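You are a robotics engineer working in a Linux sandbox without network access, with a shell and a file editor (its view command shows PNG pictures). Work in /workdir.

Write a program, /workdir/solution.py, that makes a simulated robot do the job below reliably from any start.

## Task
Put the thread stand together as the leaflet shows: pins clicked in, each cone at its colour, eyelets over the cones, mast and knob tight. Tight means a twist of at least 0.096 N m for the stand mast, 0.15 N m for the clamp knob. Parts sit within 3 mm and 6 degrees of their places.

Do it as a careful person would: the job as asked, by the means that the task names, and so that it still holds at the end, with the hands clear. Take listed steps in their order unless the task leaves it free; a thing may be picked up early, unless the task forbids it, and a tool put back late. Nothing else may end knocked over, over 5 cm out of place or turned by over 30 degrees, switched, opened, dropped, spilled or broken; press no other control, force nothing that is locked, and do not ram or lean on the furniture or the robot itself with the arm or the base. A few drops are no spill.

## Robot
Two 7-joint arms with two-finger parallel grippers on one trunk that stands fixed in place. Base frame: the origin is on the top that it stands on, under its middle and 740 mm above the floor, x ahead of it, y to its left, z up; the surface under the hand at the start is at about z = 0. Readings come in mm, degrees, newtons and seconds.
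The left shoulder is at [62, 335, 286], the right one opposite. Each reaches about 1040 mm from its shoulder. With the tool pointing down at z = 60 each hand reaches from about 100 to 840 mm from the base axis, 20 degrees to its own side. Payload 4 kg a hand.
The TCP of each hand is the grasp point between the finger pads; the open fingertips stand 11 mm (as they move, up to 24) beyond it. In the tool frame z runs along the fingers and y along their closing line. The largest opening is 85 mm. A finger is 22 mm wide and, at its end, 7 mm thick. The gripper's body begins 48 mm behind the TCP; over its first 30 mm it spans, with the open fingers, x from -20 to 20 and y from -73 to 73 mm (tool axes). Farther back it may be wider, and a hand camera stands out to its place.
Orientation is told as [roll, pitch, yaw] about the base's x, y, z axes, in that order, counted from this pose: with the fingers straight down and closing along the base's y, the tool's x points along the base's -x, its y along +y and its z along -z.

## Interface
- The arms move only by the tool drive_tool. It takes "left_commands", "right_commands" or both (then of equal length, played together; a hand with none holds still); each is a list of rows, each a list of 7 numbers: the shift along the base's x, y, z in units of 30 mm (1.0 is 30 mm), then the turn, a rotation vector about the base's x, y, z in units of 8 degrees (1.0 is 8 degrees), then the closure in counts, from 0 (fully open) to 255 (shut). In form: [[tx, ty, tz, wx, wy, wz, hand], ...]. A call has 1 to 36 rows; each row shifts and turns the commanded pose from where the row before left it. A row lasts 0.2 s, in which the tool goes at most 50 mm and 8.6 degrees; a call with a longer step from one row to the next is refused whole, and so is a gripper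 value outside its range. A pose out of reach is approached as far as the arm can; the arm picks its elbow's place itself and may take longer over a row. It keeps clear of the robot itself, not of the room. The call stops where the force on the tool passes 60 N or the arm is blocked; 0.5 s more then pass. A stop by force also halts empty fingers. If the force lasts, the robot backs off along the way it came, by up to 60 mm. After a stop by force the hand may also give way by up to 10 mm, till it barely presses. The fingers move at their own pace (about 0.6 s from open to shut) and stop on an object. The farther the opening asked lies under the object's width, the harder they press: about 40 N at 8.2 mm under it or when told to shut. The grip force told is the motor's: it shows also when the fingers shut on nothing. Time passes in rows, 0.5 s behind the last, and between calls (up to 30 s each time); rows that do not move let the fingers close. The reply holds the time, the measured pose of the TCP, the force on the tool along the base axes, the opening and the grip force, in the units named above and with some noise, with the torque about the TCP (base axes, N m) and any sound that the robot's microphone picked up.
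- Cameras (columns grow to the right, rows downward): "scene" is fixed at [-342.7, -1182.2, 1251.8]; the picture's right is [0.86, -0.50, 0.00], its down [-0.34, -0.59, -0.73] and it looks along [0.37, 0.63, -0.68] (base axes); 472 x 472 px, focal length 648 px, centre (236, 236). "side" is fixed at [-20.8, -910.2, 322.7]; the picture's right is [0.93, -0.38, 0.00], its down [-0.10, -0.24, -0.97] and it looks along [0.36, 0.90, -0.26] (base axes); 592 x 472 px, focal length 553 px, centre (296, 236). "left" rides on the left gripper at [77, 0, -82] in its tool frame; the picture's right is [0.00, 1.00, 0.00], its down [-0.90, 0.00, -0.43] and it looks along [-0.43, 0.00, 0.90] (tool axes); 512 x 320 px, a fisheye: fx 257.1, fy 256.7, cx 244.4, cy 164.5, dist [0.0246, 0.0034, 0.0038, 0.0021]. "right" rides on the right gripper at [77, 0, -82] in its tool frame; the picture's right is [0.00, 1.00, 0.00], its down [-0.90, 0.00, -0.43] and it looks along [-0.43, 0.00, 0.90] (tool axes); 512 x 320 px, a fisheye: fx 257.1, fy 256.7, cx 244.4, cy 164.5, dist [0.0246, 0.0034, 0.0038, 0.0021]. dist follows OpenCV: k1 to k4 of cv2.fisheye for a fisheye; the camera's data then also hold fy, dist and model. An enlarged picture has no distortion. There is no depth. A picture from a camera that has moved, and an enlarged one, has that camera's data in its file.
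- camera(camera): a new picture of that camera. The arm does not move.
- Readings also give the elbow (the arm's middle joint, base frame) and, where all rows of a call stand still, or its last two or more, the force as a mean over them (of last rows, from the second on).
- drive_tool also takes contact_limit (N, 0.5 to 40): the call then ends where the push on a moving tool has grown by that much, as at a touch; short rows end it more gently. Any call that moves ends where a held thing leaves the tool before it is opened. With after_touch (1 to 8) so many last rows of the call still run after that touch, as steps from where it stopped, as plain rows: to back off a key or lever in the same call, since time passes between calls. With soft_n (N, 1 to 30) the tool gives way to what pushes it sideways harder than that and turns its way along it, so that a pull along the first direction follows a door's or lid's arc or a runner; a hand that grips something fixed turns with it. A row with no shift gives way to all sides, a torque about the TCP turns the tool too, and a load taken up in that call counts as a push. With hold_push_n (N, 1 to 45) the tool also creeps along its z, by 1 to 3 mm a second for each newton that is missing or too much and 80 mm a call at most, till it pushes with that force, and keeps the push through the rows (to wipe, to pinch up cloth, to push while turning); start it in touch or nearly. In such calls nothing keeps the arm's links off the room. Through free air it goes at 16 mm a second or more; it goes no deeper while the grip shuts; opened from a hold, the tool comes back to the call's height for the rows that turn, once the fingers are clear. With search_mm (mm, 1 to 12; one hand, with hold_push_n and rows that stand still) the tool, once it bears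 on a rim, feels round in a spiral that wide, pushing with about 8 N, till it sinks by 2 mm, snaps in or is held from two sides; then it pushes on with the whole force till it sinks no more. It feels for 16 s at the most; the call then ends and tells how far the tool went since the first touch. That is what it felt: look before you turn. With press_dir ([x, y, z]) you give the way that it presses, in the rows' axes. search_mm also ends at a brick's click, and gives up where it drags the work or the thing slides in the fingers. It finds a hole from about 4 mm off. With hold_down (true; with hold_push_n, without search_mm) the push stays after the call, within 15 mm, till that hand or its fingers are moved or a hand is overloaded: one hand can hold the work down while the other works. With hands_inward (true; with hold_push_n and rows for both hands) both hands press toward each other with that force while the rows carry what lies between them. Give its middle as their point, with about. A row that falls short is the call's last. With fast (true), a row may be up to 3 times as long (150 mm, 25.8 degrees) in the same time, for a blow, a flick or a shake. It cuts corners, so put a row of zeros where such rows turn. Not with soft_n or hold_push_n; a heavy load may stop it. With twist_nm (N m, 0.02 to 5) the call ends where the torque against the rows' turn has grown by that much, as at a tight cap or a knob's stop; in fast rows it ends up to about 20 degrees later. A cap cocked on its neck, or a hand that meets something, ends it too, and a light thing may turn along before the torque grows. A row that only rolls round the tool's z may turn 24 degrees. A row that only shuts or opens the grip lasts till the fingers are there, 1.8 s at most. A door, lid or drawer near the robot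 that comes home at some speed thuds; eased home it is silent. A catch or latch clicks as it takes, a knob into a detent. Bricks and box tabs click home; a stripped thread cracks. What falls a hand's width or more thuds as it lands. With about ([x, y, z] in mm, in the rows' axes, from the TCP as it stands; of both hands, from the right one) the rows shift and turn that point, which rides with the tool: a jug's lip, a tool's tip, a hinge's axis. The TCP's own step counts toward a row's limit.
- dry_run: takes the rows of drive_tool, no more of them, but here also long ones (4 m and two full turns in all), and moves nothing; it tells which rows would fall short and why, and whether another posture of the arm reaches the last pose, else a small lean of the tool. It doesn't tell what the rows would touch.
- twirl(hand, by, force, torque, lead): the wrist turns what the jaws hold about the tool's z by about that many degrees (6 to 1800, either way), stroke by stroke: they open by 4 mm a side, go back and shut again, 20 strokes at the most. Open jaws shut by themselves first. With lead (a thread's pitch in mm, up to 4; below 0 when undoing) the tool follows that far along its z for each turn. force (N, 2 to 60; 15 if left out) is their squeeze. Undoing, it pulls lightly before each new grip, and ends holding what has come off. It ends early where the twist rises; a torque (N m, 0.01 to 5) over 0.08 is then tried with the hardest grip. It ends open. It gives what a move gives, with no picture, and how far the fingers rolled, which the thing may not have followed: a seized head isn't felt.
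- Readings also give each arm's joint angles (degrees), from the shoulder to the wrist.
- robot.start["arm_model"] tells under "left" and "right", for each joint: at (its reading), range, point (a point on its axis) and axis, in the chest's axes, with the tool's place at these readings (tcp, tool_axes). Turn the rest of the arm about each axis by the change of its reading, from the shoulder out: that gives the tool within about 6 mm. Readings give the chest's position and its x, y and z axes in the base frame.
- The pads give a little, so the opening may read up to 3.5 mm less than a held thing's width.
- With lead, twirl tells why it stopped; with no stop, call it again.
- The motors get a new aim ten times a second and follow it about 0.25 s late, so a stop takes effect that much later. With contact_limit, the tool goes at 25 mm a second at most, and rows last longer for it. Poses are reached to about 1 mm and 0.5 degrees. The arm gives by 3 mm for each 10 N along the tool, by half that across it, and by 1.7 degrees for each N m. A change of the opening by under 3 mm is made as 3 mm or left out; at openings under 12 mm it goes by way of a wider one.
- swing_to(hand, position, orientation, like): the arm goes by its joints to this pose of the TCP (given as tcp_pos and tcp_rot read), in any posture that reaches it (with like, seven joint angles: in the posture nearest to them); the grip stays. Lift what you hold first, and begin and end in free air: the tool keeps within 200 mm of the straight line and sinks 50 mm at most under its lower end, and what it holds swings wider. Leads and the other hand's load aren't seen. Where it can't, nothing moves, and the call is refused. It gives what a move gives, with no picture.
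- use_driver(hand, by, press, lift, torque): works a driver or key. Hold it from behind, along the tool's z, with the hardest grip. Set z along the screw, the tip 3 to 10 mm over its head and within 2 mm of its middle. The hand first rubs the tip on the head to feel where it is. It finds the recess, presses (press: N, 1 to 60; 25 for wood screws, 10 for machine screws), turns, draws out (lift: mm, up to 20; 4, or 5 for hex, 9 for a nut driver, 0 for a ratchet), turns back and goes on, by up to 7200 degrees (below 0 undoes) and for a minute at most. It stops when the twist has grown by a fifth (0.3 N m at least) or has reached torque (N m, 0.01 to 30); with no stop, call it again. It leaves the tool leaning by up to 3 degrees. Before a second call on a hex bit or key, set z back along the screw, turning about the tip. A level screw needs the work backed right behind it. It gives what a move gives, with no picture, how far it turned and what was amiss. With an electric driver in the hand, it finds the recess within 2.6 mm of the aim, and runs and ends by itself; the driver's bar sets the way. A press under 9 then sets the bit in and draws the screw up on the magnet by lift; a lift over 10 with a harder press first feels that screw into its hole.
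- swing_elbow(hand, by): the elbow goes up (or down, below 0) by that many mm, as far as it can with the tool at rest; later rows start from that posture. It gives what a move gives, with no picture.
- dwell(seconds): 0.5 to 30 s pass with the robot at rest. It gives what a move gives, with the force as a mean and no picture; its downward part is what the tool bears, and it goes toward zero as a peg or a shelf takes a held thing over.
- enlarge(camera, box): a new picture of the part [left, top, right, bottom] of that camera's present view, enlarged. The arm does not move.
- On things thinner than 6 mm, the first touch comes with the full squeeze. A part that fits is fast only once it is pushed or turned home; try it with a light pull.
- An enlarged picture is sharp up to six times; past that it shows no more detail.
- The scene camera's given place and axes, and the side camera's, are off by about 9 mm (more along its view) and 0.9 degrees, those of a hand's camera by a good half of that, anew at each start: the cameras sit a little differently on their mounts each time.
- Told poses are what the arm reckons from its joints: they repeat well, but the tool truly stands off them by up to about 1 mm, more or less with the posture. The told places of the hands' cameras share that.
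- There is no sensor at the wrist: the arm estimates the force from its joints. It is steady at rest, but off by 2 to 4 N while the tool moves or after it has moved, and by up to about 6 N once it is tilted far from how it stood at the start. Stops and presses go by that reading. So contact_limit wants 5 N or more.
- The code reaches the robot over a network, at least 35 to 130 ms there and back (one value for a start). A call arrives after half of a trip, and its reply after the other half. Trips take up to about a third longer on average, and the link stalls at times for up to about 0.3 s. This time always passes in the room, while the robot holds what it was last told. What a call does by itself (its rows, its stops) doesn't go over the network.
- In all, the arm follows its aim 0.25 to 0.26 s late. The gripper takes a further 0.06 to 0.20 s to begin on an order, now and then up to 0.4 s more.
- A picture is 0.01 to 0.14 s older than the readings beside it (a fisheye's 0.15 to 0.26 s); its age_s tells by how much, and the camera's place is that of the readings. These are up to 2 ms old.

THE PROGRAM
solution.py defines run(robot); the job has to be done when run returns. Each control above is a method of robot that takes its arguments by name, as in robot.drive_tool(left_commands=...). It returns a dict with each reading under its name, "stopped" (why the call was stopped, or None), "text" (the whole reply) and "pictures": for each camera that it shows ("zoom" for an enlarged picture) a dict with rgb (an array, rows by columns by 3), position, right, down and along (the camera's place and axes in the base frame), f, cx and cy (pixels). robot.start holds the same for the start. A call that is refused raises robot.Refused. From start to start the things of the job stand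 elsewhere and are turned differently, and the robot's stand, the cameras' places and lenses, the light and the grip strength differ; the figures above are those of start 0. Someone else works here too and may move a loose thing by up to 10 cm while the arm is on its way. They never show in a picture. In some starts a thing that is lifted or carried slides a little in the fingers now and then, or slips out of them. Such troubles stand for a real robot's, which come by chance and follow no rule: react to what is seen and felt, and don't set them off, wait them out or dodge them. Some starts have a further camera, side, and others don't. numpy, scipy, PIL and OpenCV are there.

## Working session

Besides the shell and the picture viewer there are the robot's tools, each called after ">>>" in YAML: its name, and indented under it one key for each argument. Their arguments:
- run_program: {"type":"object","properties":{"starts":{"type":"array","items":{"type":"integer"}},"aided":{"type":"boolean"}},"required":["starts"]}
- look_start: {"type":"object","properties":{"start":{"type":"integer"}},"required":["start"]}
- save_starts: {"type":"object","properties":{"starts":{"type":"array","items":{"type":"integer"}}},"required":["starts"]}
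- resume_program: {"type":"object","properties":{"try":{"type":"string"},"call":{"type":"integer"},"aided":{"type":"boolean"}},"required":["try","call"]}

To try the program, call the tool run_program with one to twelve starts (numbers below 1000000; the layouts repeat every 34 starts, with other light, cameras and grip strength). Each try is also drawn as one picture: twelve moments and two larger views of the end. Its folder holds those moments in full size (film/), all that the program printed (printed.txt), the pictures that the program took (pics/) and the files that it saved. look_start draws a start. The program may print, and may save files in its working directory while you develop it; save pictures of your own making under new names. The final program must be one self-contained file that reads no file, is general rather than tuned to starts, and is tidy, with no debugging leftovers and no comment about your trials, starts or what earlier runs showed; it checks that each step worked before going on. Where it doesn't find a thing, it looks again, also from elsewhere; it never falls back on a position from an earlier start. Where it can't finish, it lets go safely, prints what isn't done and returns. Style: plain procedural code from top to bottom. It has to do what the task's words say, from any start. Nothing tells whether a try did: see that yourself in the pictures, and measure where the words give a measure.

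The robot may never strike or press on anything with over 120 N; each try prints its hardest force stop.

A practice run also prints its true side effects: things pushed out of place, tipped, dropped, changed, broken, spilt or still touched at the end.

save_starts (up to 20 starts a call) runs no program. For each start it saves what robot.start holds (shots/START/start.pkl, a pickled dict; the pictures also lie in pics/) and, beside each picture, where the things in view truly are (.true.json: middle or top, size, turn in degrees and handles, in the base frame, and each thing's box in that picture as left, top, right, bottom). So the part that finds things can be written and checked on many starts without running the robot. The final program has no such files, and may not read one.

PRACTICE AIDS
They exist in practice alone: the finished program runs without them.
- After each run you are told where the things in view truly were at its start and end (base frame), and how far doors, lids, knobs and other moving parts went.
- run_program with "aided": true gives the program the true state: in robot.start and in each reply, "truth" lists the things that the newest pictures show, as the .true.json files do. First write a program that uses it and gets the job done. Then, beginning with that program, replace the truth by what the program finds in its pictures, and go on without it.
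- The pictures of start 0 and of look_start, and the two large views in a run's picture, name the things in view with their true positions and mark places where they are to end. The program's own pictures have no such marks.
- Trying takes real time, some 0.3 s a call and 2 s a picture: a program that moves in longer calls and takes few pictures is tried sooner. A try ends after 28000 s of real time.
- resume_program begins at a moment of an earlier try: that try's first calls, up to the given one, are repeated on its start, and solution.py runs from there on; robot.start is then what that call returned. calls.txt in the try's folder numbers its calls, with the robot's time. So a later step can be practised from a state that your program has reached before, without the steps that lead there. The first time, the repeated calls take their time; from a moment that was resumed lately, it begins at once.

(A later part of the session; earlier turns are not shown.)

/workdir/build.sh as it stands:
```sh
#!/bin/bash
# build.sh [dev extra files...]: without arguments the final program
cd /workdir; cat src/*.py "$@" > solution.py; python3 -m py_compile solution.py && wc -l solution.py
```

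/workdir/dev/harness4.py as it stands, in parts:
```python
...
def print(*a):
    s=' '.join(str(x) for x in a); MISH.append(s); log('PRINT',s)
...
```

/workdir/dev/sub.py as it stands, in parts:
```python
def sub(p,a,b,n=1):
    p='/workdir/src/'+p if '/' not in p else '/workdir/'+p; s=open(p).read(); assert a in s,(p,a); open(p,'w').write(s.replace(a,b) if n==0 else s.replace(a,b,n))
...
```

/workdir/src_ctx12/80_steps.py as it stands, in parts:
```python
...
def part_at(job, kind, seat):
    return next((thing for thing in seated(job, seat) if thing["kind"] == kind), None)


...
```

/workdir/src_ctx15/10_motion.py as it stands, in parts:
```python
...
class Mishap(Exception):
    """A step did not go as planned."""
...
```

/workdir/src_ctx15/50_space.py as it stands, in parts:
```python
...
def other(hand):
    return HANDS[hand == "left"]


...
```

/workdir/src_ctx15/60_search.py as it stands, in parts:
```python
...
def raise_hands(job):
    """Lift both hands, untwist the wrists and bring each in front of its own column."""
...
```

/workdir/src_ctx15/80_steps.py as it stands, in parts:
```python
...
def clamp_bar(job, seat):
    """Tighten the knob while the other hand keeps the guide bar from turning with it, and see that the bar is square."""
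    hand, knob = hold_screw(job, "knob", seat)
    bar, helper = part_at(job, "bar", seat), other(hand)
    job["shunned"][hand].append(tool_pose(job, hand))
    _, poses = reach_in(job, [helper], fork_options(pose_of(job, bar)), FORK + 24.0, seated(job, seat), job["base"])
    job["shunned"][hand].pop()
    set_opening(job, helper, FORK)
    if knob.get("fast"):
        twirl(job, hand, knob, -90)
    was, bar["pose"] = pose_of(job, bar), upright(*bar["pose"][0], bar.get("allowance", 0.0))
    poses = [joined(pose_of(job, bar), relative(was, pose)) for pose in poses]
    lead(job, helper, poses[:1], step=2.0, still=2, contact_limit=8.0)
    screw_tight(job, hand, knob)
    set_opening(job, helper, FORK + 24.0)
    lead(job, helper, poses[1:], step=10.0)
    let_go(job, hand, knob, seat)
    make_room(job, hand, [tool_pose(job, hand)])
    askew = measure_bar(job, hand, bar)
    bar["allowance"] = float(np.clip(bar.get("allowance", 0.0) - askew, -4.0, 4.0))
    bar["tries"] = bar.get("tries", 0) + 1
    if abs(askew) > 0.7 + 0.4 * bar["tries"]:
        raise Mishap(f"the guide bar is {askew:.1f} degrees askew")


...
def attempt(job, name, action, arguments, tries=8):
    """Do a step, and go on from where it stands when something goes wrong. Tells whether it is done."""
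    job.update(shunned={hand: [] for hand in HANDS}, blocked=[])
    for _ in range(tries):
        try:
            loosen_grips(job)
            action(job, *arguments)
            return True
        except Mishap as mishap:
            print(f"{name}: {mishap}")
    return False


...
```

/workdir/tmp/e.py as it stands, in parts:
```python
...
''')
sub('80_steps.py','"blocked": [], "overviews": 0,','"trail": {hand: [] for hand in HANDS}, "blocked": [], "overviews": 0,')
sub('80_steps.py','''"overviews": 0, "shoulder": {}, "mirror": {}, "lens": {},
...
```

```bash
cd /workdir && cat src/70_handle.py src/60_search.py
```

```text
# Handling things

def ease_grip(job, hand):
    """A firm grip squashes a pad's hole. Ease it, while the pad still lies, till it is only just held. Tells if it is."""
    for _ in range(3):
        reply = set_opening(job, hand, PAD_OPENING)
        if -0.7 < reply[hand + "_opening"] - PAD_OPENING < 2.0 and 1.0 < reply[hand + "_gripper_force"] < 6.0:
            return True
    return False


def close_on(job, hand, thing):
    """Shut the fingers. Tells whether they hold a thing of the right width; if not, they open again."""
    grip = grip_of(thing)
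    reply = set_opening(job, hand, 0.0)
    fitting = abs(reply[hand + "_opening"] - grip["width"]) < 3.0 + 0.12 * grip["width"]
    if fitting and reply[hand + "_gripper_force"] > SLACK_GRIP and (thing["kind"] != "pad" or ease_grip(job, hand)):
        return True
    set_opening(job, hand, grip["open"])
    return False


def squared(grip):
    """How closing fingers leave a thing: its axis across their closing line, and midway between them."""
    axis, pinch = grip[1][:, 2], np.array([0.0, 0.0, 12.0])
    turning = turn(np.degrees(np.cross(axis, unit(axis * [1, 0, 1]))))
    return (pinch + turning @ (grip[0] - pinch)) * [1, 0, 1], turning @ grip[1]


def pick(job, hand, thing, poses):
    """Take a thing, with a look at it from afar and one from close by, and lift it clear."""
    was, least = thing["pose"], 0.45 if thing["pose"][1][2, 2] > 0.999 else 0.3
    job["opening"][hand] = grip_of(thing)["open"]
    travel(job, hand, poses[-1])
    for width, rises in ((4.0 if thing["on"] == "rack" else 9.0, (32.0, 12.0)), (2.5, (12.0, 0.0))):
        look_at(job, hand, thing, width, least)
        grasp = joined(thing["pose"], relative(was, poses[0]))
        touched = lead(job, hand, [shifted(grasp, rise * UP) for rise in rises], step=5.0, still=REST, contact_limit=8.0)
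        if touched and tool_pose(job, hand)[0][2] > grasp[0][2] + 2.0:
            break
        settle(job, hand, shifted(grasp, (rises[-1] + touched) * UP))
    grip = squared(held_as(thing, tool_pose(job, hand)))
    if tool_pose(job, hand)[0][2] > grasp[0][2] + 2.5 or not close_on(job, hand, thing):
        thing["on"] = None
        job["blocked"].append(grasp)
        nudge(job, hand, 60.0 * UP, step=15.0)
        raise Mishap(f"the fingers did not get hold of the {thing['kind']}")
    thing.update(on=hand, pose=grip, taken=True, finds=[])
    nudge(job, hand, 32.0 * UP, step=6.0)
    overhung = clearance(job, poses[1], grip_of(thing)["width"], np.vstack(trunk_parts(job)), thing) < 2.0
    lead(job, hand, [shifted(poses[-1 if overhung else 1], grasp[0] - poses[0][0])], step=20.0, still=2)
    measure_grip(job, hand)


def put_down(job, hand):
    """Set the held thing down on a free spot of the table, where it has to be sought afresh."""
    thing = held_by(job, hand)
    for _ in range(2):
        poses, _ = plan_place(job, hand, thing, thing["pose"], None)
        if poses is None:
            raise Mishap(f"there is no place to put the {thing['kind']} down")
        make_room(job, hand, poses)
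        travel(job, hand, poses[-1])
        measure_grip(job, hand)
    lead(job, hand, [shifted(poses[0], -2.0 * UP)], step=4.0, still=1, contact_limit=6.0)
    thing.update({"pose": pose_of(job, thing), "on": None, "at tip": False})
    thing.setdefault("spots", []).append(middle_of(SHAPES[thing["kind"]], thing["pose"]))
    set_opening(job, hand, grip_of(thing)["open"])
    lead(job, hand, [poses[-1]], step=10.0)


def step_aside(job, hand, thing, over, centre):
    """A shift from the pose over a point, away from the camera's side, after which nothing in the hand hides that point."""
    shape, toward = SHAPES[thing["kind"]], unit(over[1][:, 0] * [1, 1, 0])
    extent, points = (shape["solid"] @ joined(over, thing["pose"])[1].T @ toward).max(), centre + ring(8.0, 0.0)
    for distance in np.arange(11.0, 60.0, 5.0):
        tool = shifted(over, 6.0 * UP - (extent + distance) * toward)
        eye, held = hand_camera(job, hand, tool)["place"], joined(tool, thing["pose"])
        hidden = hidden_by_fingers({"tool": tool, "opening": job["now"][hand + "_opening"]}, points, eye).any()
        if "round" in shape:
            hidden |= hidden_by_part(shape["profile"], into(held, points), into(held, eye), 1.0).any()
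        if not hidden:
            break
    return tool[0] - over[0]


def bring_over(job, hand, thing, seat):
    """Carry the held thing to its seat, and measure the seat and the grip. Gives the thing's pose as it meets the entry."""
    grip = grip_of(thing)
    poses, _ = plan_place(job, hand, thing, thing["pose"], seat)
    planned = relative(job["base"]["pose"], joined(poses[-1], thing["pose"]))
    make_room(job, hand, poses)
    travel(job, hand, poses[-1])
    look_at(job, hand, job["base"], 9.0, 0.4)
    measure_grip(job, hand)
    entry = joined(job["base"]["pose"], (np.r_[seat[:2], grip["entry"]], planned[1]))
    high = holding_pose(joined(job["base"]["pose"], planned), thing["pose"])
    if not grip["ring"] or (thing["kind"] in RODS and level_pitch(thing["pose"]) < -32.0):
        lead(job, hand, [high], step=15.0)
        return entry
    over = holding_pose(shifted(entry, HOVER * UP), thing["pose"])
    beside = step_aside(job, hand, thing, over, entry[0])
    lead(job, hand, [shifted(high, beside), shifted(over, beside)], step=20.0, still=REST)
    found = find_ring(job, hand, entry[0], grip["ring"], 4.0)
    entry = entry if found is None else (found, entry[1])
    lead(job, hand, [holding_pose(shifted(entry, (HOVER + 6.0) * UP), thing["pose"])], step=15.0)
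    return entry


def thread_on(job, hand, thing, entry):
    """Lower the held thing till it has entered. Where it meets a rim, look at the grip again and try gently to the side.

    A leaning hand's camera judges distance poorly, so the tries then spread farther along its view."""
    closing, pitch = unit(holding_pose(entry, thing["pose"])[1][:, 1] * [1, 1, 0]), level_pitch(thing["pose"])
    spread = 1.0 + abs(pitch) / 14.0
    tries = [(1.6 * i + 0.8 * j, 1.4 * j) for i in range(-6, 7) for j in range(-2, 3)]
    tries.sort(key=lambda aside: math.hypot(aside[0] / spread, aside[1]))
    for count, (along, across) in enumerate(tries[:1] + tries[:19]):
        start = holding_pose(shifted(entry, along * np.cross(closing, UP) + across * closing + HOVER * UP), thing["pose"])
        lead(job, hand, [start], step=10.0, still=2)
        settle(job, hand, start, thing["pose"][0])
        nudge(job, hand, -(HOVER + grip_of(thing)["dip"]) * UP, step=1.0, still=2, contact_limit=5.0)
        sunk = entry[0][2] - pose_of(job, thing)[0][2]
        if sunk > 3.0:
            return
        nudge(job, hand, (sunk + HOVER + 16.0 * (count % 5 == 0)) * UP, step=8.0, still=REST * (count % 5 == 0))
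        if count % 5 == 0 and measure_grip(job, hand) > 0.55 and abs(level_pitch(thing["pose"]) - pitch) > 5.0:
            break
    raise Mishap(f"the {thing['kind']} does not go on")


def thread_pad(job, hand, pad, entry):
    """Put a pad over its pin's tip in one quick move and look whether it went on, or came loose there.

    A miss shifts it in the fingers. The next try then aims a little to the side, if need be with a new grip."""
    was, misses = pad["pose"], pad.get("misses", 0)
    aside = holding_pose(entry, was)[1] @ PAD_AIMS[misses % len(PAD_AIMS)]
    start = holding_pose(shifted(entry, np.r_[aside[:2], 1.5]), was)
    lead(job, hand, [shifted(start, 0.5 * UP)], step=5.0, still=2)
    settle(job, hand, start, was[0], 0.2)
    pad["at tip"] = True
    reply = drive(job, hand, [shifted(aimed_pose(job, hand), -(1.5 + grip_of(pad)["dip"]) * UP)], still=2)
    share = measure_grip(job, hand)
    place, axes = pose_of(job, pad)
    if (entry[0][2] - place[2] > 2.5 and axes[2, 2] > 0.94) if share > 0.55 else reply[hand + "_gripper_force"] < SLACK_GRIP:
        pad["pose"] = was
        return
    pad["misses"] = misses + 1
    lead(job, hand, [shifted(start, 10.0 * UP)], step=2.0, still=REST)
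    if measure_grip(job, hand) < 0.9 or misses % 2 or pose_of(job, pad)[1][2, 2] < 0.995:
        job["shunned"][hand].append(start)
        put_down(job, hand)
    raise Mishap("the pad missed its pin")


def let_go(job, hand, thing, seat):
    """Open the fingers round a seated thing and draw them up clear of it."""
    thing.update(on="stand", pose=upright(*seat))
    nudge(job, hand, max(0.0, tool_pose(job, hand)[0][2] - aimed_pose(job, hand)[0][2]) * UP, contact_limit=40.0)
    set_opening(job, hand, grip_of(thing)["open"] - 4.0)
    top = max(grip_of(thing)["entry"], seat[2] + height_of(thing))
    nudge(job, hand, (top + 60.0 - aimed_pose(job, hand)[0][2]) * UP, step=15.0, still=REST)


def reach_in(job, hands, options, opening, without, guide):
    """Bring the handiest of some empty hands to a pose at a thing that guides it, after a look at that thing.

    Each option lists that pose and the approach to it. Gives the hand and the option's poses as corrected."""
    points = obstacles(job, without, None if len(hands) > 1 else other(hands[0]))
    choices = [(*easiest(job, hand, options, opening, points, BASE_TOP), hand) for hand in hands]
    poses, _, hand = min(choices, key=lambda entry: entry[1])
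    if poses is None:
        raise Mishap(f"no hand gets to its place at the {guide['kind']}")
    if len(hands) > 1:
        ease_arm(job, hand)
        make_room(job, hand, poses)
    job["opening"][hand], was = opening, guide["pose"]
    travel(job, hand, poses[-1])
    look_at(job, hand, guide, 6.0, 0.3)
    poses = [joined(guide["pose"], relative(was, pose)) for pose in poses]
    if lead(job, hand, poses[::-1], step=5.0, still=2, contact_limit=8.0):
        job["shunned"][hand].append(poses[0])
        raise Mishap(f"the {hand} hand met something at the {guide['kind']}")
    settle(job, hand, poses[0])
    return hand, poses


def shove(job, thing):
    """Push a thing that no hand can take to where it has more room. Either way it has to be sought afresh."""
    hands, without = empty_hands(job), [thing] + [job["base"]] * bool(solid_of(job, thing)[:, 2].min() > 12.0)
    points = obstacles(job, without)
    for way, length in shoves(job, thing, points):
        options = shove_options(thing, way, length)
        if any(easiest(job, hand, options, 0.0, points, BASE_TOP)[0] for hand in hands):
            hand, _ = reach_in(job, hands, options, 0.0, without, thing)
            thing.update(pose=shifted(thing["pose"], length * way), on=None, finds=[])
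            nudge(job, hand, 12.0 * UP - 5.0 * way, step=4.0)
            nudge(job, hand, 80.0 * UP, step=15.0)
            return
    thing["on"] = None
    raise Mishap(f"no hand can take the {thing['kind']}")


# Looking

def raise_hands(job):
    """Lift both hands, untwist the wrists and bring each in front of its own column."""
    for hand in HANDS:
        place, axes = tool_pose(job, hand)
        drive(job, hand, [(np.r_[place[:2], max(place[2], 430.0)], axes)])
    for hand in HANDS:
        place, axes = aimed_pose(job, hand)
        roll = (job["now"][hand + "_joint angles"] * job["mirror"][hand])[6]
        drive(job, hand, [(place, turn([0, 0, roll * k / 4]) @ axes) for k in (1, 2, 3)])
        drive(job, hand, arcs(job, hand, [polar(job, hand, aimed_pose(job, hand)), np.array([0.0, 300.0, 780.0, 0, 0, 0])]))


def empty_hands(job):
    """The hands that hold nothing, with their fingers set to open wide on the next move."""
    hands = [hand for hand in HANDS if not held_by(job, hand)]
    job["opening"].update(dict.fromkeys(hands, WIDE))
    return hands


def overview(job, variant):
    """Pictures of the whole table from high above; each variant is taken from other places."""
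    swing, twist = ((0.0, 0.0), (-14.0, 65.0), (-28.0, -65.0))[variant % 3]
    pictures = []
    for hand in empty_hands(job):
        ease_arm(job, hand)
        outward = np.sign(job["shoulder"][hand][1])
        poses = [from_polar(job, hand, outward * (bearing + swing), radius, 735.0, twist, pitch if variant % 3 == 0 else 0.0)
                 for bearing, radius, pitch in ((0, 300, 0), (0, 435, 20), (-28, 462, 20), (-55, 352, 0))]
        if variant % 3:
            poses = [from_polar(job, hand, outward * 25.0, 290.0, 700.0, twist)] + poses
        behind = from_polar(job, hand, -outward * 145.0, 290.0, 500.0)
        if job["edges"] and all(normal @ behind[0] < level for normal, level in job["edges"]):
            poses.append(behind)
        make_room(job, hand, poses)
        for pose in poses:
            if clearance(job, pose, 85.0, obstacles(job)) > 20.0:
                with contextlib.suppress(Mishap):
                    travel(job, hand, pose)
                    pictures.append(take_picture(job, hand))
    return pictures


def take_stock(job, view, things, least=0.55):
    """Seek the things in a view of the table. Those that are found stand on the table from then on."""
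    for thing in things:
        thing["on"] = None
    for thing in things:
        pose, sure = spot(job, view, thing["kind"], obstacles(job))
        if sure > least:
            thing.update(pose=pose, on="table")


def find_edges(job, view):
    """Note the table's edges as outward normals and distances.

    There may be walls beyond the far ones, but for the side that the leaflet is read from."""
    wood = cv2.morphologyEx((layer(view, "wood", 0) > 0.7).astype(np.uint8), cv2.MORPH_OPEN, np.ones((7, 7), np.uint8))
    _, labels, sizes, _ = cv2.connectedComponentsWithStats(wood)
    top = view["grid"][labels == 1 + sizes[1:, cv2.CC_STAT_AREA].argmax()]
    slant = cv2.minAreaRect(top[:, :2].astype(np.float32))[2]
    job["edges"] = []
    for normal, along, _ in (turn([0, 0, slant + 90 * k]).T for k in range(4)):
        strips = np.round(top @ along / 20.0)
        job["edges"].append((normal, np.median([(top[strips == strip] @ normal).max() for strip in np.unique(strips)])))
    leaflets = [thing for thing in job["things"] if thing["kind"] == "leaflet" and thing["on"]]
    fronts = [[-1.0, 0.0, 0.0]] + [-leaflet["pose"][1][:, 1] for leaflet in leaflets]
    job["walls"] = [(normal, level + 10.0) for normal, level in job["edges"] if level > 300.0 and max(fronts @ normal) < 0.8]


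def calibrate(job, hand):
    """Look at the base from many sides, near and far, to learn how this hand's camera sits."""
    base, pictures = job["base"], []
    middle, along = out_of(base["pose"], np.array([0, 14, 20.0])), base["pose"][1][:, 0]
    bearing = heading(middle - job["shoulder"][hand])
    views = []
    for offset, twist, distance, pitch in ((0, 0, 300, 0), (70, -80, 260, 0), (-70, -80, 160, 0), (0, 0, 150, 0),
                                           (0, 0, 200, -22), (70, 80, 160, 0), (-70, 80, 260, 0), (0, 0, 280, 15)):
        aim, axes = middle + offset * along, tool_axes(bearing + 180.0 + twist, pitch)
        pose = (aim - distance * axes[:, 2], axes)
        if posture(job, hand, pose)[2] > 0.0 and clearance(job, pose, 85.0, obstacles(job)) > 30.0:
            views.append((aim, pose))
    if len(views) < 3:
        raise Mishap(f"the {hand} hand cannot get a good look at the base")
    make_room(job, hand, [pose for _, pose in views])
    for aim, pose in views:
        travel(job, hand, pose)
        pictures.append(take_picture(job, hand, aim + np.outer([-60, 60], along), 70))
    pose = base["pose"]
    for count in (1, 3, len(pictures)):
        pose, miss = fit_mount(job, hand, pictures[:count], pose)
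    if miss > 1.5:
        raise Mishap(f"the {hand} camera's pictures of the base do not agree")
    base["pose"] = pose


def mark_colours(view, base):
    """The colours of the base's marks, in the order of its seats."""
    marks = [out_of(base, box_points([x - 8, -38.5, BASE_TOP], [x + 8, -38.5, BASE_TOP], 4.0)) for x in SEATS]
    cells = [(mark - view["grid"][0, 0]) / CELL for mark in marks]
    return max(itertools.permutations(COLOURS), key=lambda colours: sum(
        sample(layer(view, colour, BASE_TOP), mark[None, :, 1::-1]).mean() for colour, mark in zip(colours, cells)))


def survey(job, variant):
    """Calibrate both cameras and find everything on the table."""
    pictures = overview(job, variant)
    fixtures = [thing for thing in job["things"] if thing["kind"] in ("base", "leaflet", "rack")]
    view = table_view(job, pictures, *TABLE_REACH)
    find_edges(job, view)
    take_stock(job, view, fixtures, 0.1)
    if job["base"]["on"] is None:
        raise Mishap("the base is not to be seen")
    for hand in HANDS[::-1]:
        calibrate(job, hand)
    view = table_view(job, pictures, *TABLE_REACH)
    find_edges(job, view)
    take_stock(job, view, [thing for thing in job["things"] if thing["kind"] not in ("pin", "mast")])
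    if any(thing["on"] is None for thing in fixtures):
        raise Mishap("the base, the rack or the leaflet is not to be seen")
    job["colours"] = mark_colours(view, job["base"]["pose"])
    racked = [thing for thing in job["things"] if thing["kind"] in ("pin", "mast")]
    for thing, x in zip(racked, (*RACK_PINS, RACK_MAST)):
        home = joined(fixtures[2]["pose"], upright(x, 0, 6))
        thing.update(pose=home, home=home, on="rack")


def look_round(job, point, reach):
    """Pictures of what is within some reach of a point, from up to three sides."""
    points, tours, pictures = obstacles(job), [], []
    for hand in empty_hands(job):
        bearing, tour = heading(point - job["shoulder"][hand]), []
        for twist in (-95.0, 0.0, 95.0):
            turns = [turn([0, 0, bearing]) @ turn([0, -lean, 0]) @ tool_axes(180.0 + twist) for lean in (0, -15, 15, -30, 30)]
            options = [[(point + axes @ [aside, 0.0, -distance], axes)]
                       for axes in turns for distance, aside in ((215, 50), (305, 60), (255, 0))]
            tour.append(easiest(job, hand, options, 85.0, points, limit=100.0))
        tours.append((sum(cost for _, cost in tour), hand, [poses[0] for poses, _ in tour if poses]))
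    for _, hand, poses in sorted(tours, key=lambda tour: tour[0]):
        for pose in poses if len(pictures) < 2 else []:
            with contextlib.suppress(Mishap):
                ease_arm(job, hand)
                make_room(job, hand, poses)
                travel(job, hand, pose)
                pictures.append(take_picture(job, hand, point, reach))
    return pictures


def seen_in_place(job, thing):
    """Whether a missing thing is at its seat, perched on the pin there, or still in the rack. If so, that is noted."""
    shape, seat, guesses = SHAPES[thing["kind"]], thing.get("seat"), []
    if seat is not None and not part_at(job, thing["kind"], seat):
        guesses.append((joined(job["base"]["pose"], upright(*seat)), "stand"))
        if grip_of(thing)["entry"] == PIN_TOP:
            guesses.append((joined(job["base"]["pose"], upright(*seat[:2], PIN_TOP)), "table"))
    if "home" in thing:
        guesses.append((thing["home"], "rack"))
    for pose, on in guesses:
        pictures = look_round(job, middle_of(shape, pose), 25.0 + shape["size"] / 2.0)
        screens = screens_for(job, {"pose": pose, "on": "rack" if on == "rack" else None})
        found, share = (fit_in_rack(job, pictures, shape, pose, screens) if on == "rack"
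                        else fit_freely(job, pictures, shape, pose, 5.0, screens))
        near = math.dist(found[0][:2], pose[0][:2]) < 3.5 and -6.0 < found[0][2] - pose[0][2] < 10.0
        if share > (0.45 if on == "rack" else 0.55) and (near or on == "table"):
            thing.update(pose=upright(*seat) if on == "stand" else found, on=on)
            return True
    return False


def spot_lost(job, pictures, low, high, kind, tried=()):
    """Where a lost thing is on a stretch of the table, away from the poses that were tried, and how sure that is.

    Known things that it could be taken for are left out of the pictures. A cone's colour is only met on the leaflet."""
    known = [thing for thing in job["things"] if thing["on"] not in (None, *HANDS) and thing is not job["base"]
             and ("cone" not in kind or thing["kind"] == "leaflet")]
    taken = np.vstack(trunk_parts(job) + [out_of(pose, SHAPES[kind]["solid"]) for pose in tried])
    return spot(job, table_view(job, pictures, low, high, known), kind, taken, kind != "base")


def seek_near(job, thing, point):
    """Seek a thing round a point, and again more closely where it seems to lie. Gives its pose there and how sure that is.

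    A place at which it was found before, but could not be taken, counts for less."""
    kind, shape, found = thing["kind"], SHAPES[thing["kind"]], (None, 0.0)
    point = np.r_[point[:2], BASE_TOP]
    for reach in np.array([150.0, 50.0]) + shape["size"] / 2.0:
        pictures = look_round(job, point, reach)
        if not pictures:
            break
        rivals = [spot_lost(job, pictures, point - reach, point + reach, kind)]
        if found[0]:
            pose, share = fit_freely(job, pictures, shape, found[0], 5.0, screens_for(job, dict(thing, pose=found[0])))
            rivals.append((pose, min((found[1] + share) / 2.0, share) * (not in_base(job, shape, pose))))
        found = max(rivals, key=lambda entry: entry[1])
        if found[1] < 0.15:
            break
        point = middle_of(shape, found[0])
        if found[1] > 0.85 and found[0][1][2, 2] > 0.999:
            break
    return found[0], found[1] * 0.75 ** sum(np.linalg.norm(point - place) < 15.0 for place in thing.get("finds", []))


def find_again(job, thing):
    """Seek a thing that is not where it was: round its last place first, then all over the table from new places."""
    kind, shape = thing["kind"], SHAPES[thing["kind"]]
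    finds = [(None, 0.0) if thing["pose"] is None else seek_near(job, thing, middle_of(shape, thing["pose"]))]
    if finds[0][1] < 0.7 and thing["pose"] is not None and seen_in_place(job, thing):
        return
    for _ in range(2):
        if max(sure for _, sure in finds) > FOUND:
            break
        job["overviews"] += 1
        pictures, tried = overview(job, job["overviews"]), [pose for pose, sure in finds if sure > 0.15]
        for _ in range(2):
            pose, sure = spot_lost(job, pictures, *TABLE_REACH, kind, tried)
            if sure < 0.2 or finds[-1][1] > FOUND:
                break
            finds.append(seek_near(job, thing, middle_of(shape, pose)))
            tried.append(pose)
    pose, sure = max(finds, key=lambda entry: entry[1])
    if sure < 0.15:
        raise Mishap(f"the {kind} is not to be found")
    thing.update(pose=pose, on="table", finds=thing.get("finds", []) + [middle_of(shape, pose)])


def look_at(job, hand, thing, width, least):
    """Fit a resting thing in an enlarged picture. It counts as lost if too little of it is there."""
    shape, screens = SHAPES[thing["kind"]], screens_for(job, thing)
    picture = take_picture(job, hand, out_of(thing["pose"], shape["solid"]), width + 4.0)
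    pose, share = fit_on_table(job, [picture], shape, thing["pose"], width, screens)
    if share < least:
        thing["on"] = None
        raise Mishap(f"the {thing['kind']} is not where it was")
    if thing is job["base"] and share > 0.7:
        pose, _ = refine_pose(job, [picture], shape, pose, np.eye(6)[[0, 1, 2, 5]], screens, 1.5)
    thing["pose"] = pose


def find_ring(job, hand, centre, radius, width):
    """The middle of a level ring-shaped edge near a point, or None."""
    picture = take_picture(job, hand, centre, radius + width + 8.0)
    pose, share = fit_on_table(job, [picture], {"edges": circle([0, 0, 0], radius, 40), "round": True}, upright(*centre), width)
    return pose[0] if share > 0.6 else None


def confirm(job, hand, thing):
    """Check that a thing is at its seat. Gives its pose as seen, in the stand's frame."""
    shape, pose = SHAPES[thing["kind"]], pose_of(job, thing)
    picture = take_picture(job, hand, out_of(pose, shape["solid"]), 12.0)
    droops = (0.0, 8.5) if thing["kind"] == "bar" else (0.0,)
    guesses = [joined(pose, (droop * np.array([0.0, 0.12, 0.14]), turn([droop, 0, 0]))) for droop in droops]
    fits = [fit_freely(job, [picture], shape, guess, 3.0, screens_for(job, thing)) for guess in guesses]
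    seen, share = max(fits, key=lambda entry: entry[1])
    if share < 0.5:
        thing.update(pose=pose, on=None)
        raise Mishap(f"the {thing['kind']} is not to be seen at its seat")
    return relative(job["base"]["pose"], seen)
```

```bash
cd /workdir && cat dev/sub.py && python3 - <<'EOF'
import sys; sys.path.insert(0,'dev')
from sub import sub
sub('80_steps.py','''    bar, helper = part_at(job, "bar", seat), other(hand)
''','''    bar, helper = part_at(job, "bar", seat), other(hand)
    if bar is None:
        raise Mishap("the guide bar is not on the mast")
''')
sub('80_steps.py','''        except Mishap as mishap:
            print(f"{name}: {mishap}")
''','''        except Exception as mishap:
            print(f"{name}: {mishap}")
''')
sub('80_steps.py','''    raise_hands(job)
    if not any(''','''    attempt(job, "raising the hands", raise_hands, [], 1)
    if not any(''')
EOF
./build.sh && python3 dev/lint.py | grep -v shadows; awk 'length>130' src/*.py; cat dev/harness4.py | head -80
```

```text
def sub(p,a,b,n=1):
    p='/workdir/src/'+p if '/' not in p else '/workdir/'+p; s=open(p).read(); assert a in s,(p,a); open(p,'w').write(s.replace(a,b) if n==0 else s.replace(a,b,n))
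def between(p,a,b,new):
    p='/workdir/src/'+p if '/' not in p else '/workdir/'+p; s=open(p).read(); i=s.index(a); j=s.index(b,i) if b else len(s); open(p,'w').write(s[:i]+new+s[j:])
2182 solution.py
unused top {'run'}


import sys,pickle,time,traceback
A=np.array; np.set_printoptions(suppress=True,precision=1,linewidth=200)
_run=run; J={}; N=[0]; CALLS=[0]; MISH=[]; _print=print
def print(*a):
    s=' '.join(str(x) for x in a); MISH.append(s); log('PRINT',s)
def log(*a): _print(f"[{CALLS[0]} {J['job']['now']['t'] if J else 0:.0f}]",*a,file=LOG)
def st(job,h):
    r=job['now']; return f"{h[0]} {A(r[h+'_tcp_pos'])} {A(r[h+'_tcp_rot'])} F{A(r[h+'_force'])} op {r[h+'_opening']}/{r[h+'_gripper_force']} q{[int(x) for x in r[h+'_joint angles']]}"
_call=call
def call(job,control,**k):
    J['job']=job; r=_call(job,control,**k); CALLS[0]+=1
    extra=[l for l in r['text'].split('\n') if l.startswith(('heard','stopped','the ','fingers','strokes')) or 'reach' in l or 'short' in l]
    h=k.get('hand') or ('left' if 'left_commands' in k else 'right')
    if control not in('camera','enlarge') and (extra or 'contact_limit' in k or control!='drive_tool'): log('  ',control[:5],st(job,h),[e[:135] for e in extra])
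    if r.get('truth'): J['truth']=r['truth']
    return r
def dump(job,pic,shape,pose,tag,screens=()):
    cam=camera_of(pic,job['mount'][pic['hand']]); e=visible_edges(pic,cam,shape,pose,screens); im=pic['rgb'].copy()
    for u,v in project(cam,out_of(pose,e[:,:3])): cv2.circle(im,(int(round(u*8)),int(round(v*8))),7,(0,255,0),-1,cv2.LINE_AA,3)
    cv2.imwrite(f'o{CALLS[0]:03d}_{tag}.jpg',im[...,::-1],[1,80])
def kind_of(shape): return next((k for k,s in SHAPES.items() if s is shape),'ring').split()[-1]
def slim(p): return {k:v for k,v in p.items() if k!='slopes'}
def tilt(p): return math.degrees(math.acos(np.clip(p[1][2,2],-1,1)))
_fit=fit_on_table
def fit_on_table(job,pictures,shape,pose,width,screens=()):
    p2,s=_fit(job,pictures,shape,pose,width,screens)
    if len(pictures)==1 and not J.get('quiet'):
        log('fit',kind_of(shape),p2[0],f'{heading(p2[1][:,0]):.1f} d',p2[0]-pose[0],f'share {s:.2f}'); dump(job,pictures[0],shape,p2,kind_of(shape),screens)
    return p2,s
_free=fit_freely
def fit_freely(job,pictures,shape,pose,width,screens=()):
    q=J.get('quiet'); J['quiet']=True; p2,s=_free(job,pictures,shape,pose,width,screens); J['quiet']=q
    if not q:
        log('free',kind_of(shape),p2[0],f'{heading(p2[1][:,0]):.1f} tilt {tilt(p2):.1f} d',p2[0]-pose[0],f'share {s:.2f}'); dump(job,pictures[0],shape,p2,'free',screens)
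        pickle.dump(dict(P=[slim(p) for p in pictures],mount=job['mount'],kind=next(k for k,v in SHAPES.items() if v is shape),pose=pose,screens=screens),open(f'free{CALLS[0]:03d}.pkl','wb'))
    return p2,s
_spot=spot
def spot(job,view,kind,taken,fallen=False):
    J['quiet']=True; t0=time.process_time(); p,s=_spot(job,view,kind,taken,fallen); J['quiet']=False
    log('SPOTF' if fallen else 'spot',kind,None if p is None else (p[0],round(heading(p[1][:,0])),round(tilt(p))),f'{s:.2f} cpu {time.process_time()-t0:.0f}')
    if fallen and p is not None and len(view['pictures'])<4: dump(job,view['pictures'][0],SHAPES[kind],p,'spot')
    return p,s
_view=table_view
def table_view(job,pictures,low,high,known=None):
    pickle.dump(dict(P=[slim(p) for p in pictures],mount=job['mount'],low=low,high=high,known=None,things=job['things'],shoulder=job['shoulder'],edges=job['edges']),open(f'view{CALLS[0]:03d}.pkl','wb')); return _view(job,pictures,low,high,known)
_mount=fit_mount
def fit_mount(job,hand,pictures,base):
    J['quiet']=True; r=_mount(job,hand,pictures,base); J['quiet']=False; log('mount',hand,len(pictures),job['mount'][hand],r[0][0],f'{r[1]:.2f}'); return r
TN={'pad':'felt pad','insert':'cone insert','bar':'guide bar','cone':'thread cone','pin':'spool pin','mast':'mast','knob':'knob'}
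_held=fit_held
def fit_held(job,pic,kind,grip,swing):
    g,s=_held(job,pic,kind,grip,swing); P=joined(pic['tool'],g); dump(job,pic,SHAPES[kind],P,'held')
    pickle.dump(dict(pic=slim(pic),mount=job['mount'],kind=kind,grip=grip),open(f'held{CALLS[0]:03d}.pkl','wb'))
    c=out_of(P,A([0,-25.75,5]) if kind=='bar' else A([0,0,SHAPES[kind]['blocks'][0,5]/2])); tr=''
    T=[t for t in J.get('truth',[]) if TN[kind.split()[-1]] in t['name']]
    if T:
        t=min(T,key=lambda t:np.linalg.norm(t['centre']-c)); tr=f"true off {(t['centre']-c)@pic['tool'][1]} tilt {t['tilt']}"
    log('held',kind,g[0],'d',g[0]-grip[0],f'tilt {tilt(P):.1f} share {s:.2f}',tr); return g,s
def stilt(tool,g): return math.degrees(math.asin((tool[1]@g[1])[:,2]@unit(np.cross(tool[1][:,1],UP))))
_hpad=fit_held_pad
def fit_held_pad(job,pic,grip):
    g,s=_hpad(job,pic,grip); P=joined(pic['tool'],g); dump(job,pic,SHAPES['pad'],(P[0],P[1]*[1,(pic['opening']+.3)/58,1]),'held')
    pickle.dump(dict(pic=slim(pic),mount=job['mount'],kind='pad',grip=grip),open(f'held{CALLS[0]:03d}.pkl','wb'))
    c=out_of(P,4.5*UP); tr=''; T=[t for t in J.get('truth',[]) if 'felt' in t['name']]; J['share']=s
    if T:
        t=min(T,key=lambda t:np.linalg.norm(t['centre']-c)); tr=f"true off {(t['centre']-c)@pic['tool'][1]} tilt {t['tilt']}"
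    log('held pad',g[0],'d',g[0]-grip[0],f"tilt {stilt(pic['tool'],g):.1f} share {s:.2f} op {pic['opening']}",tr); return g,s
_pick=pick
def pick(job,hand,thing,poses):
    log('PICK',thing['kind'],hand,thing['pose'][0],'yaw,pitch',A(tool_angles(poses[0][1])[:2])); _pick(job,hand,thing,poses); log('  picked',st(job,hand))
_plan=plan
def plan(job,thing,seat,limit=np.inf):
    t0=time.process_time(); r=_plan(job,thing,seat,limit)
    if limit>0: log('plan',thing['kind'],'table' if seat is None else 'seat',f'{r[0]:.1f}',r[1],f'cpu {time.process_time()-t0:.0f}')
    return r
_bring=bring_over
def bring_over(job,hand,thing,seat):
    r=_bring(job,hand,thing,seat); log('  over',r[0]); return r
```

```bash
cd /workdir && cat src/68_plan.py src/65_grip.py
```

```text
# Planning how to take and place things

def grip_of(thing):
    return dict(zip(GRIP_FIELDS, GRIPS[thing["kind"].split()[-1]]))


def height_of(thing):
    return SHAPES[thing["kind"]]["blocks"][:, 5].max()


def held_as(thing, tool):
    """A resting thing's pose in the tool's frame. A pin's ends are alike: the one nearer the hand counts as its top."""
    grip = relative(tool, thing["pose"])
    return joined(grip, (100.0 * UP, turn([180, 0, 0]))) if thing["kind"] == "pin" and grip[1][2, 2] > 0.0 else grip


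def level_pitch(grip):
    """The pitch of the tool at which what it holds stands upright."""
    return heading([-grip[1][2, 2], grip[1][0, 2]])


def holding_pose(target, grip):
    """The tool's pose that brings a thing, held at the grip's pose in the tool's frame, to the target."""
    axes = target[1] @ grip[1].T
    return target[0] - axes @ grip[0], axes


def grasp_pose(point, depth, width, yaw, pitch):
    """The tool's pose that pinches a point with the fingertips some depth under it. Leaning, it uses their low corner."""
    axes, lean = tool_axes(yaw, pitch), math.radians(abs(pitch))
    inward = min(11.0, depth / max(2.0 * math.sin(lean), 1e-6))
    contact = [-np.sign(pitch) * (11.0 - inward), 0.0, fingertip(width) - (depth - inward * math.sin(lean)) / math.cos(lean)]
    return point - axes @ contact, axes


def pick_options(job, thing, pitch):
    """Ways to take a thing, in groups that hold it alike, each with the floor under the fingers.

    A way is the tool's pose in the grip, lifted, and on the approach."""
    grip, shape, pose = grip_of(thing), SHAPES[thing["kind"]], pose_of(job, thing)
    standing, bearing = pose[1][2, 2] > 0.8, heading(pose[1][:, 2 if "round" in shape else 1])
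    all_round = "round" in shape and abs(pose[1][2, 2]) > 0.99
    yaw_groups = [np.arange(0.0, 360.0, 15.0)] if all_round else [[bearing], [bearing + 180.0]]
    solid, groups = solid_of(job, thing), []
    for contact, yaws in itertools.product([grip["contact"]] if standing else grip["lying"], yaw_groups):
        point = out_of(pose, np.array([0.0, grip["aside"], contact]))
        floor = floor_under(job, point)
        if standing:
            depth = min(grip["depth"], point[2] - floor - 1.5)
        else:
            depth = min(22.0, point[2] - floor - 0.5 - 1.5 * (grip["width"] > 40.0))
        grasps = [grasp_pose(point, depth, grip["width"], yaw, pitch) for yaw in yaws]
        if depth > 2.0 and gap_to_blocks(hand_blocks(grip["open"]), into(grasps[0], solid)) > 2.0:
            ways = [[grasp, shifted(grasp, LIFT * UP)] + [shifted(grasp, 32 * UP - back * grasp[1][:, 2]) for back in (0, 35, 70)]
                    for grasp in grasps]
            groups.append((floor, ways))
    return groups


def shortfall(thing, grip, seat):
    """How far above its seat a thing must be let go, so that the pin through it does not meet the hand."""
    pin = SHAPES["pin"]["solid"] + [0, 0, 5.0 - seat[2]] if grip_of(thing)["entry"] == PIN_TOP else np.zeros((0, 3))
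    return next(short for short in range(200) if gap_to_blocks(hand_blocks(85.0), out_of(grip, pin - short * UP)) > 3.0)


def seat_options(job, thing, grip, seat):
    """Ways to seat a held thing: for each the tool's pose as it lets go, as the thing enters, and above the whole stand."""
    target, entry = joined(job["base"]["pose"], upright(*seat)), grip_of(thing)["entry"]
    above = max(entry, *(part["pose"][0][2] + height_of(part) for part in seated(job) + [job["base"]]))
    rises = (shortfall(thing, grip, seat), entry - seat[2] + HOVER, above - seat[2] + 35.0)
    yaws = np.arange(0.0, 360.0, 15.0) if "round" in SHAPES[thing["kind"]] else [0.0]
    poses = [holding_pose((target[0], turn([0, 0, yaw]) @ target[1]), grip) for yaw in yaws]
    return [[shifted(pose, rise * UP) for rise in rises] for pose in poses]


def can_erect(job, hand, thing, points):
    """Whether the hand gets to a lying thing while it leans toward the thing's top, so that it can turn it upright."""
    ways = [way for pitch in (-42.0, 42.0) for _, group in pick_options(job, thing, pitch) for way in group]
    opening = grip_of(thing)["open"] + 4.0
    return any(abs(level_pitch(held_as(thing, way[0]))) < 62.0 and min(posture(job, hand, pose)[2] for pose in way) > 25.0
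               and clearance(job, way[-1], opening, points) > 15.0 and clearance(job, way[0], opening, points) > 8.0
               for way in ways)


def table_options(job, hand, thing, grip, pitch):
    """Ways to put a held thing down on a free spot, not one of its last: for each the tool's pose there and above."""
    points, options = obstacles(job, [thing]), []
    taken = cKDTree(np.vstack([points, *thing.get("spots", [])[-3:]])[:, :2])
    for radius in (340.0, 420.0, 500.0, 580.0, 660.0):
        spots = np.array([from_polar(job, hand, bearing, radius, WRIST)[0] for bearing in range(-64, 65, 4)])
        margins = [level - spots @ normal - 40.0 for normal, level in job["edges"]]
        room = np.min([taken.query(spots[:, :2])[0], *margins], axis=0)
        for yaw in np.arange(0.0, 360.0, 30.0) if room.max() > 55.0 else ():
            axes = tool_axes(yaw, pitch)
            solid = out_of(grip, SHAPES[thing["kind"]]["solid"]) @ axes.T
            place = spots[room.argmax()] - np.r_[solid[:, :2].mean(axis=0), solid[:, 2].min()]
            there = dict(thing, on="table", pose=joined((place, axes), grip))
            if taken.query((solid + place)[::3, :2])[0].min() > 25.0 and (
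                    there["pose"][1][2, 2] > 0.85 or can_erect(job, hand, there, points)):
                options.append([(place, axes), (place + LIFT * UP, axes)])
    return options


def shove_options(thing, way, length):
    """Ways to push a thing along with the shut fingers: for each the tool's poses from the end back to above the start."""
    solid, options = out_of(thing["pose"], SHAPES[thing["kind"]]["solid"]), []
    low, high = solid.min(axis=0), solid.max(axis=0)
    point = np.r_[(low + high)[:2] / 2.0, max(low[2] + 1.0, (low + high)[2] / 2.0 - 10.0)]
    for yaw, aside, pitch in itertools.product((0, 90, 180, 270), (0, 6, -6, 11.5, -11.5), (0, 12, -12, 28, -28)):
        axes = tool_axes(heading(way) + yaw, pitch)
        place = point + aside * np.cross(UP, way) + 11.0 * abs(axes[2, 0]) * UP - fingertip(0.0) * axes[:, 2]
        starts = ((place - back * way, axes) for back in itertools.count(np.ptp(solid @ way) / 2.0 + 14.0, 4.0))
        start = next(pose for pose in starts if gap_to_blocks(hand_blocks(0.0), into(pose, solid)) > 5.0)
        options.append([shifted(start, shift) for shift in (*np.linspace(length * way, 0.0, 6), 40.0 * UP, 110.0 * UP)])
    return options


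def shoves(job, thing, points):
    """Directions and lengths of pushes that give a thing more room among the points, best first. It should not roll."""
    solid, taken, pushes = solid_of(job, thing), cKDTree(points), []
    axis = thing["pose"][1][:, 2]
    for way in (turn([0, 0, heading(axis) + bearing])[:, 0] for bearing in range(0, 360, 30)):
        crowding = []
        for length in np.arange(0.0, 271.0, 30.0):
            moved = solid + length * way
            gaps = np.min([taken.query(moved)[0], *(level - moved @ normal - 30.0 for normal, level in job["edges"])], axis=0)
            crowding.append(np.exp(-gaps / 25.0).mean())
            if crowding[-1] > 1.15 * crowding[0] + 0.03:
                break
            if length > 30.0 and crowding[-1] < 0.9 * crowding[0]:
                pushes.append((crowding[-1] + length / 1500.0 + 0.2 * abs(np.cross(axis, way)[2]), way, length))
    return [push[1:] for push in sorted(pushes, key=lambda push: push[0])]


def lean_cost(pitch):
    return 5.0 * (abs(pitch) > 3.0) + 0.4 * abs(pitch) + (pitch / 12.0) ** 2 + 0.15 * max(0.0, -pitch)


def plan_place(job, hand, thing, grip, seat, limit=np.inf):
    """The best way (or None) to bring a held thing to its seat or, with no seat, to the table, and the strain of that.

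    On the table it is to stand upright. A rod that was lying, or what the hand cannot turn so far, is laid down instead."""
    level, rod, opening = level_pitch(grip), thing["kind"] in RODS, grip_of(thing)["open"] - 4.0
    if seat is not None:
        cost = lean_cost(level)
        if abs(level) >= grip_of(thing)["lean"] + 4.0:
            cost += 60.0 if rod and abs(level) < 72.0 else np.inf
        points = obstacles(job, [thing, job["base"]] + seated(job, seat))
        if cost >= limit:
            return None, np.inf
        poses, more = easiest(job, hand, seat_options(job, thing, grip, seat), opening, points, BASE_TOP, limit - cost)
        return poses, cost + more if poses else np.inf
    best = (None, limit)
    for lying in (True,) if rod and abs(level) > 20.0 else (False, True):
        wanted = level - math.copysign(92.0, level) * lying
        for pitch in np.unique(np.clip(wanted * np.linspace(0.0, 1.0, 7), -45.0, 55.0))[::-1 if wanted > 0 else 1]:
            cost = lean_cost(pitch) + 3.0 * abs(wanted - pitch) + 200.0 * (lying and not rod)
            if cost < best[1] and abs(wanted - pitch) < 25.0:
                options = table_options(job, hand, thing, grip, pitch)
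                poses, more = easiest(job, hand, options, opening, obstacles(job, [thing]), 0.0, best[1] - cost)
                best = (poses, cost + more) if poses else best
    return best


def plan(job, thing, seat, limit=np.inf):
    """The least strain under the limit with which a thing is taken and placed, and the hand and the two ways for that."""
    best = (limit, None, None, None)
    if seat is not None and thing["kind"] not in RODS and thing["pose"][1][2, 2] < 0.97:
        return best
    points = {0.0: obstacles(job, [thing]), BASE_TOP: obstacles(job, [thing, job["base"]])}
    for pitch in sorted(np.arange(-70.0, 71.0, 5.0), key=lean_cost):
        cost = lean_cost(pitch)
        for (floor, group), hand in itertools.product(pick_options(job, thing, pitch) if cost < best[0] else [], HANDS):
            picking, more = easiest(job, hand, group, grip_of(thing)["open"], points[floor], floor, best[0] - cost)
            if not picking:
                continue
            placing, last = plan_place(job, hand, thing, held_as(thing, picking[0]), seat, best[0] - cost - more)
            if placing:
                best = (cost + more + last, hand, picking, placing)
    return best


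# Looking at what a hand holds

def fit_held(job, picture, kind, grip, swing):
    """How a thing sits in the hand, also after sliding or tipping by up to some degrees, and the share of its edges met.

    Of two fits that meet as many edges, the one nearer to how it sat before is believed."""
    tool, shape = picture["tool"], SHAPES[kind]
    was, pinch = joined(tool, grip), out_of(tool, np.array([0.0, 0.0, 12.0]))
    across, aside, down = np.pad([np.cross(UP, tool[1][:, 1]), tool[1][:, 1], -UP], [(0, 0), (0, 3)])
    hinges = [] if kind == "knob" else [tool[1][:, 1], np.cross(was[1][:, 2], tool[1][:, 1])]
    tips = [about(axis, pinch, was) for axis in hinges]
    sought = np.array([aside, down, across, *tips[:1]])
    swings = np.linspace(-swing, swing, max(7, 1 + int(swing)))
    grids = [np.linspace(-2.0, 2.0, 9), np.linspace(-2.0, 2.0, 7), [-2.0, 0.0, 2.0], swings][:len(sought)]
    best = (was, 0.0, -1.0)
    for slide in (None, *np.arange(0.0, 37.0, 4.0), -4.0, -8.0):
        pose = was if slide is None else search_pose(job, [picture], shape, nudged(was, slide * down), sought, grids)
        for freedoms in ([aside, down, *tips], [across, aside, down, *tips], [across, aside, down, *tips]):
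            pose, share = refine_pose(job, [picture], shape, pose, np.array(freedoms), reach=1.5)
            strayed = (out_of(pose, into(was, pinch)) - pinch) @ across[:3]
            tipped = np.degrees(np.linalg.norm(pose[1][:, 2] - was[1][:, 2])) / swing
            belief = share + 0.04 * (across is freedoms[0]) - 0.008 * strayed ** 2 - 0.15 * tipped ** 2 - 0.04 * bool(slide)
            best = max(best, (pose, share, belief), key=lambda entry: entry[2])
        if best[1] > 0.87:
            break
    return relative(tool, best[0]), best[1]


def fit_held_pad(job, picture, grip):
    """The same for a felt pad, which the fingers squash and which tips easily between them."""
    tool, shape = picture["tool"], SHAPES["pad"]
    middle, closing = out_of(joined(tool, grip), 4.5 * UP), tool[1][:, 1]
    normal = unit(np.cross(np.cross(closing, (tool[1] @ grip[1])[:, 2]), closing))
    axes = np.stack([np.cross(closing, normal), closing * (picture["opening"] + 0.3) / 58.0, normal], axis=1)
    grids = [np.linspace(-2.0, 2.0, 7), np.linspace(-4.0, 4.0, 11), np.linspace(-6.0, 6.0, 13), np.linspace(-6.0, 6.0, 5)]
    best = (None, 0.0, -1.0)
    for tipped in (None, 0.0, 14.0, -14.0, 28.0, -28.0, 42.0, -42.0):
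        tipping = turn((tipped or 0.0) * closing)
        pose = (middle - 4.5 * tipping @ normal, tipping @ axes)
        freedoms = np.array([*np.pad([closing, np.cross(UP, closing), UP], [(0, 0), (0, 3)]), about(closing, middle, pose)])
        if tipped is not None:
            pose = search_pose(job, [picture], shape, pose, freedoms, grids)
        freedoms = np.pad(freedoms, [(0, 1), (0, 1)]) + np.diag([0, 0, 0, 0, 1.0], 2)[:5]
        for reach in (1.5, 1.0):
            pose, share = refine_pose(job, [picture], shape, pose, freedoms, reach=reach)
        best = max(best, (pose, share, share - 0.001 * abs(tipped or 0.0)), key=lambda entry: entry[2])
        if best[1] > 0.9:
            break
    return relative(tool, (best[0][0], unit(best[0][1].T).T)), best[1]


def measure_grip(job, hand):
    """Look how the held thing sits in the hand now. Gives the share of its edges that were met."""
    thing = held_by(job, hand)
    kind, solid = thing["kind"], solid_of(job, thing)
    picture = take_picture(job, hand, np.vstack([solid, solid - 20.0 * UP]), 8.0)
    if kind == "pad":
        grip, share = fit_held_pad(job, picture, thing["pose"])
    else:
        hanging = kind != "bar" and pose_of(job, thing)[1][2, 2] > 0.9
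        grip, share = fit_held(job, picture, kind, thing["pose"], 2.4 if hanging else 30.0)
        if hanging and share < 0.7:
            tipped = fit_held(job, picture, kind, thing["pose"], 30.0)
            grip, share = tipped if tipped[1] > share + 0.15 else (grip, share)
    if share > 0.55:
        thing["pose"] = grip
    return share
```

```bash
cd /workdir && rm -rf src_ctx16 && cp -r src src_ctx16 && ./build.sh && tail -20 solution.py && grep -n "pickle\|open(\|imwrite\|truth" solution.py; sed -n 80,140p dev/harness4.py
```

```text
2182 solution.py
    if held_by(job, hand):
        put_down(job, hand)
    home = from_polar(job, hand, 0.0, 290.0, 780.0)
    make_room(job, hand, [home])
    travel(job, hand, home)


def run(robot):
    job = new_job(robot)
    attempt(job, "raising the hands", raise_hands, [], 1)
    if not any(attempt(job, "the first look", survey, [variant], 1) for variant in range(3)):
        print("not done: any of it, for the parts were not found")
        return
    work = steps(job)
    while work and attempt(job, *work[0]):
        work.pop(0)
    for hand in HANDS:
        attempt(job, "clearing the hands", park, [hand], 3)
    if work:
        print("not done:", ", ".join(name for name, _, _ in work))
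    r=_bring(job,hand,thing,seat); log('  over',r[0]); return r
_put=put_down
def put_down(job,hand):
    log('PUT DOWN',hand); _put(job,hand)
_again=find_again
def find_again(job,thing):
    log('FIND AGAIN',thing['kind']); _again(job,thing); log('  found',thing['kind'],thing['on'],thing['pose'][0],round(tilt(thing['pose'])))
_bar=measure_bar
def measure_bar(job,hand,bar):
    a=_bar(job,hand,bar); T={t['name']:t for t in J.get('truth',[])}
    log('BAR askew',round(a,2),[(n,t.get('turn'),t.get('tilt')) for n,t in T.items() if 'guide' in n or 'base' in n]); return a
_attempt=attempt
def attempt(job,name,action,arguments,tries=8):
    log('=====',name); pickle.dump(dict({k:v for k,v in job.items() if k!='robot'},now={k:v for k,v in job['now'].items() if k not in('pictures','truth')},step=name),open(f'job{CALLS[0]:03d}.pkl','wb')); return _attempt(job,name,action,arguments,tries)
def run(robot):
    global LOG
    LOG=open('log.txt','w',buffering=1); t0=time.time()
    try: (dev_run if 'dev_run' in globals() else _run)(robot)
    except Exception: log(traceback.format_exc()); MISH.append(traceback.format_exc()[-300:])
    _print('; '.join(MISH)[:500],f'real {time.time()-t0:.0f}')
_tp=thread_pad
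def thread_pad(job,hand,pad,entry):
    m=pad.get('misses',0); y=pad['pose'][0][1]
    try: _tp(job,hand,pad,entry); log('PADTRY',hand,m,f"y {y:.1f} ok share {J['share']:.2f}",st(job,hand)[:60])
    except Mishap as e: log('PADTRY',hand,m,f'y {y:.1f} MISS',e); raise
_ease=ease_grip
def ease_grip(job,hand):
    c=CALLS[0]; r=_ease(job,hand); log('  ease',CALLS[0]-c,job['now'][hand+'_opening'],job['now'][hand+'_gripper_force']); return r
_shove=shove
def shove(job,thing):
    log('SHOVE',thing['kind'],thing['pose'][0]); _shove(job,thing); log('  SHOVED',thing['pose'][0])
_way=make_way
def make_way(job,thing):
    log('MAKE WAY',thing['kind'],thing['pose'][0]); _way(job,thing)
```

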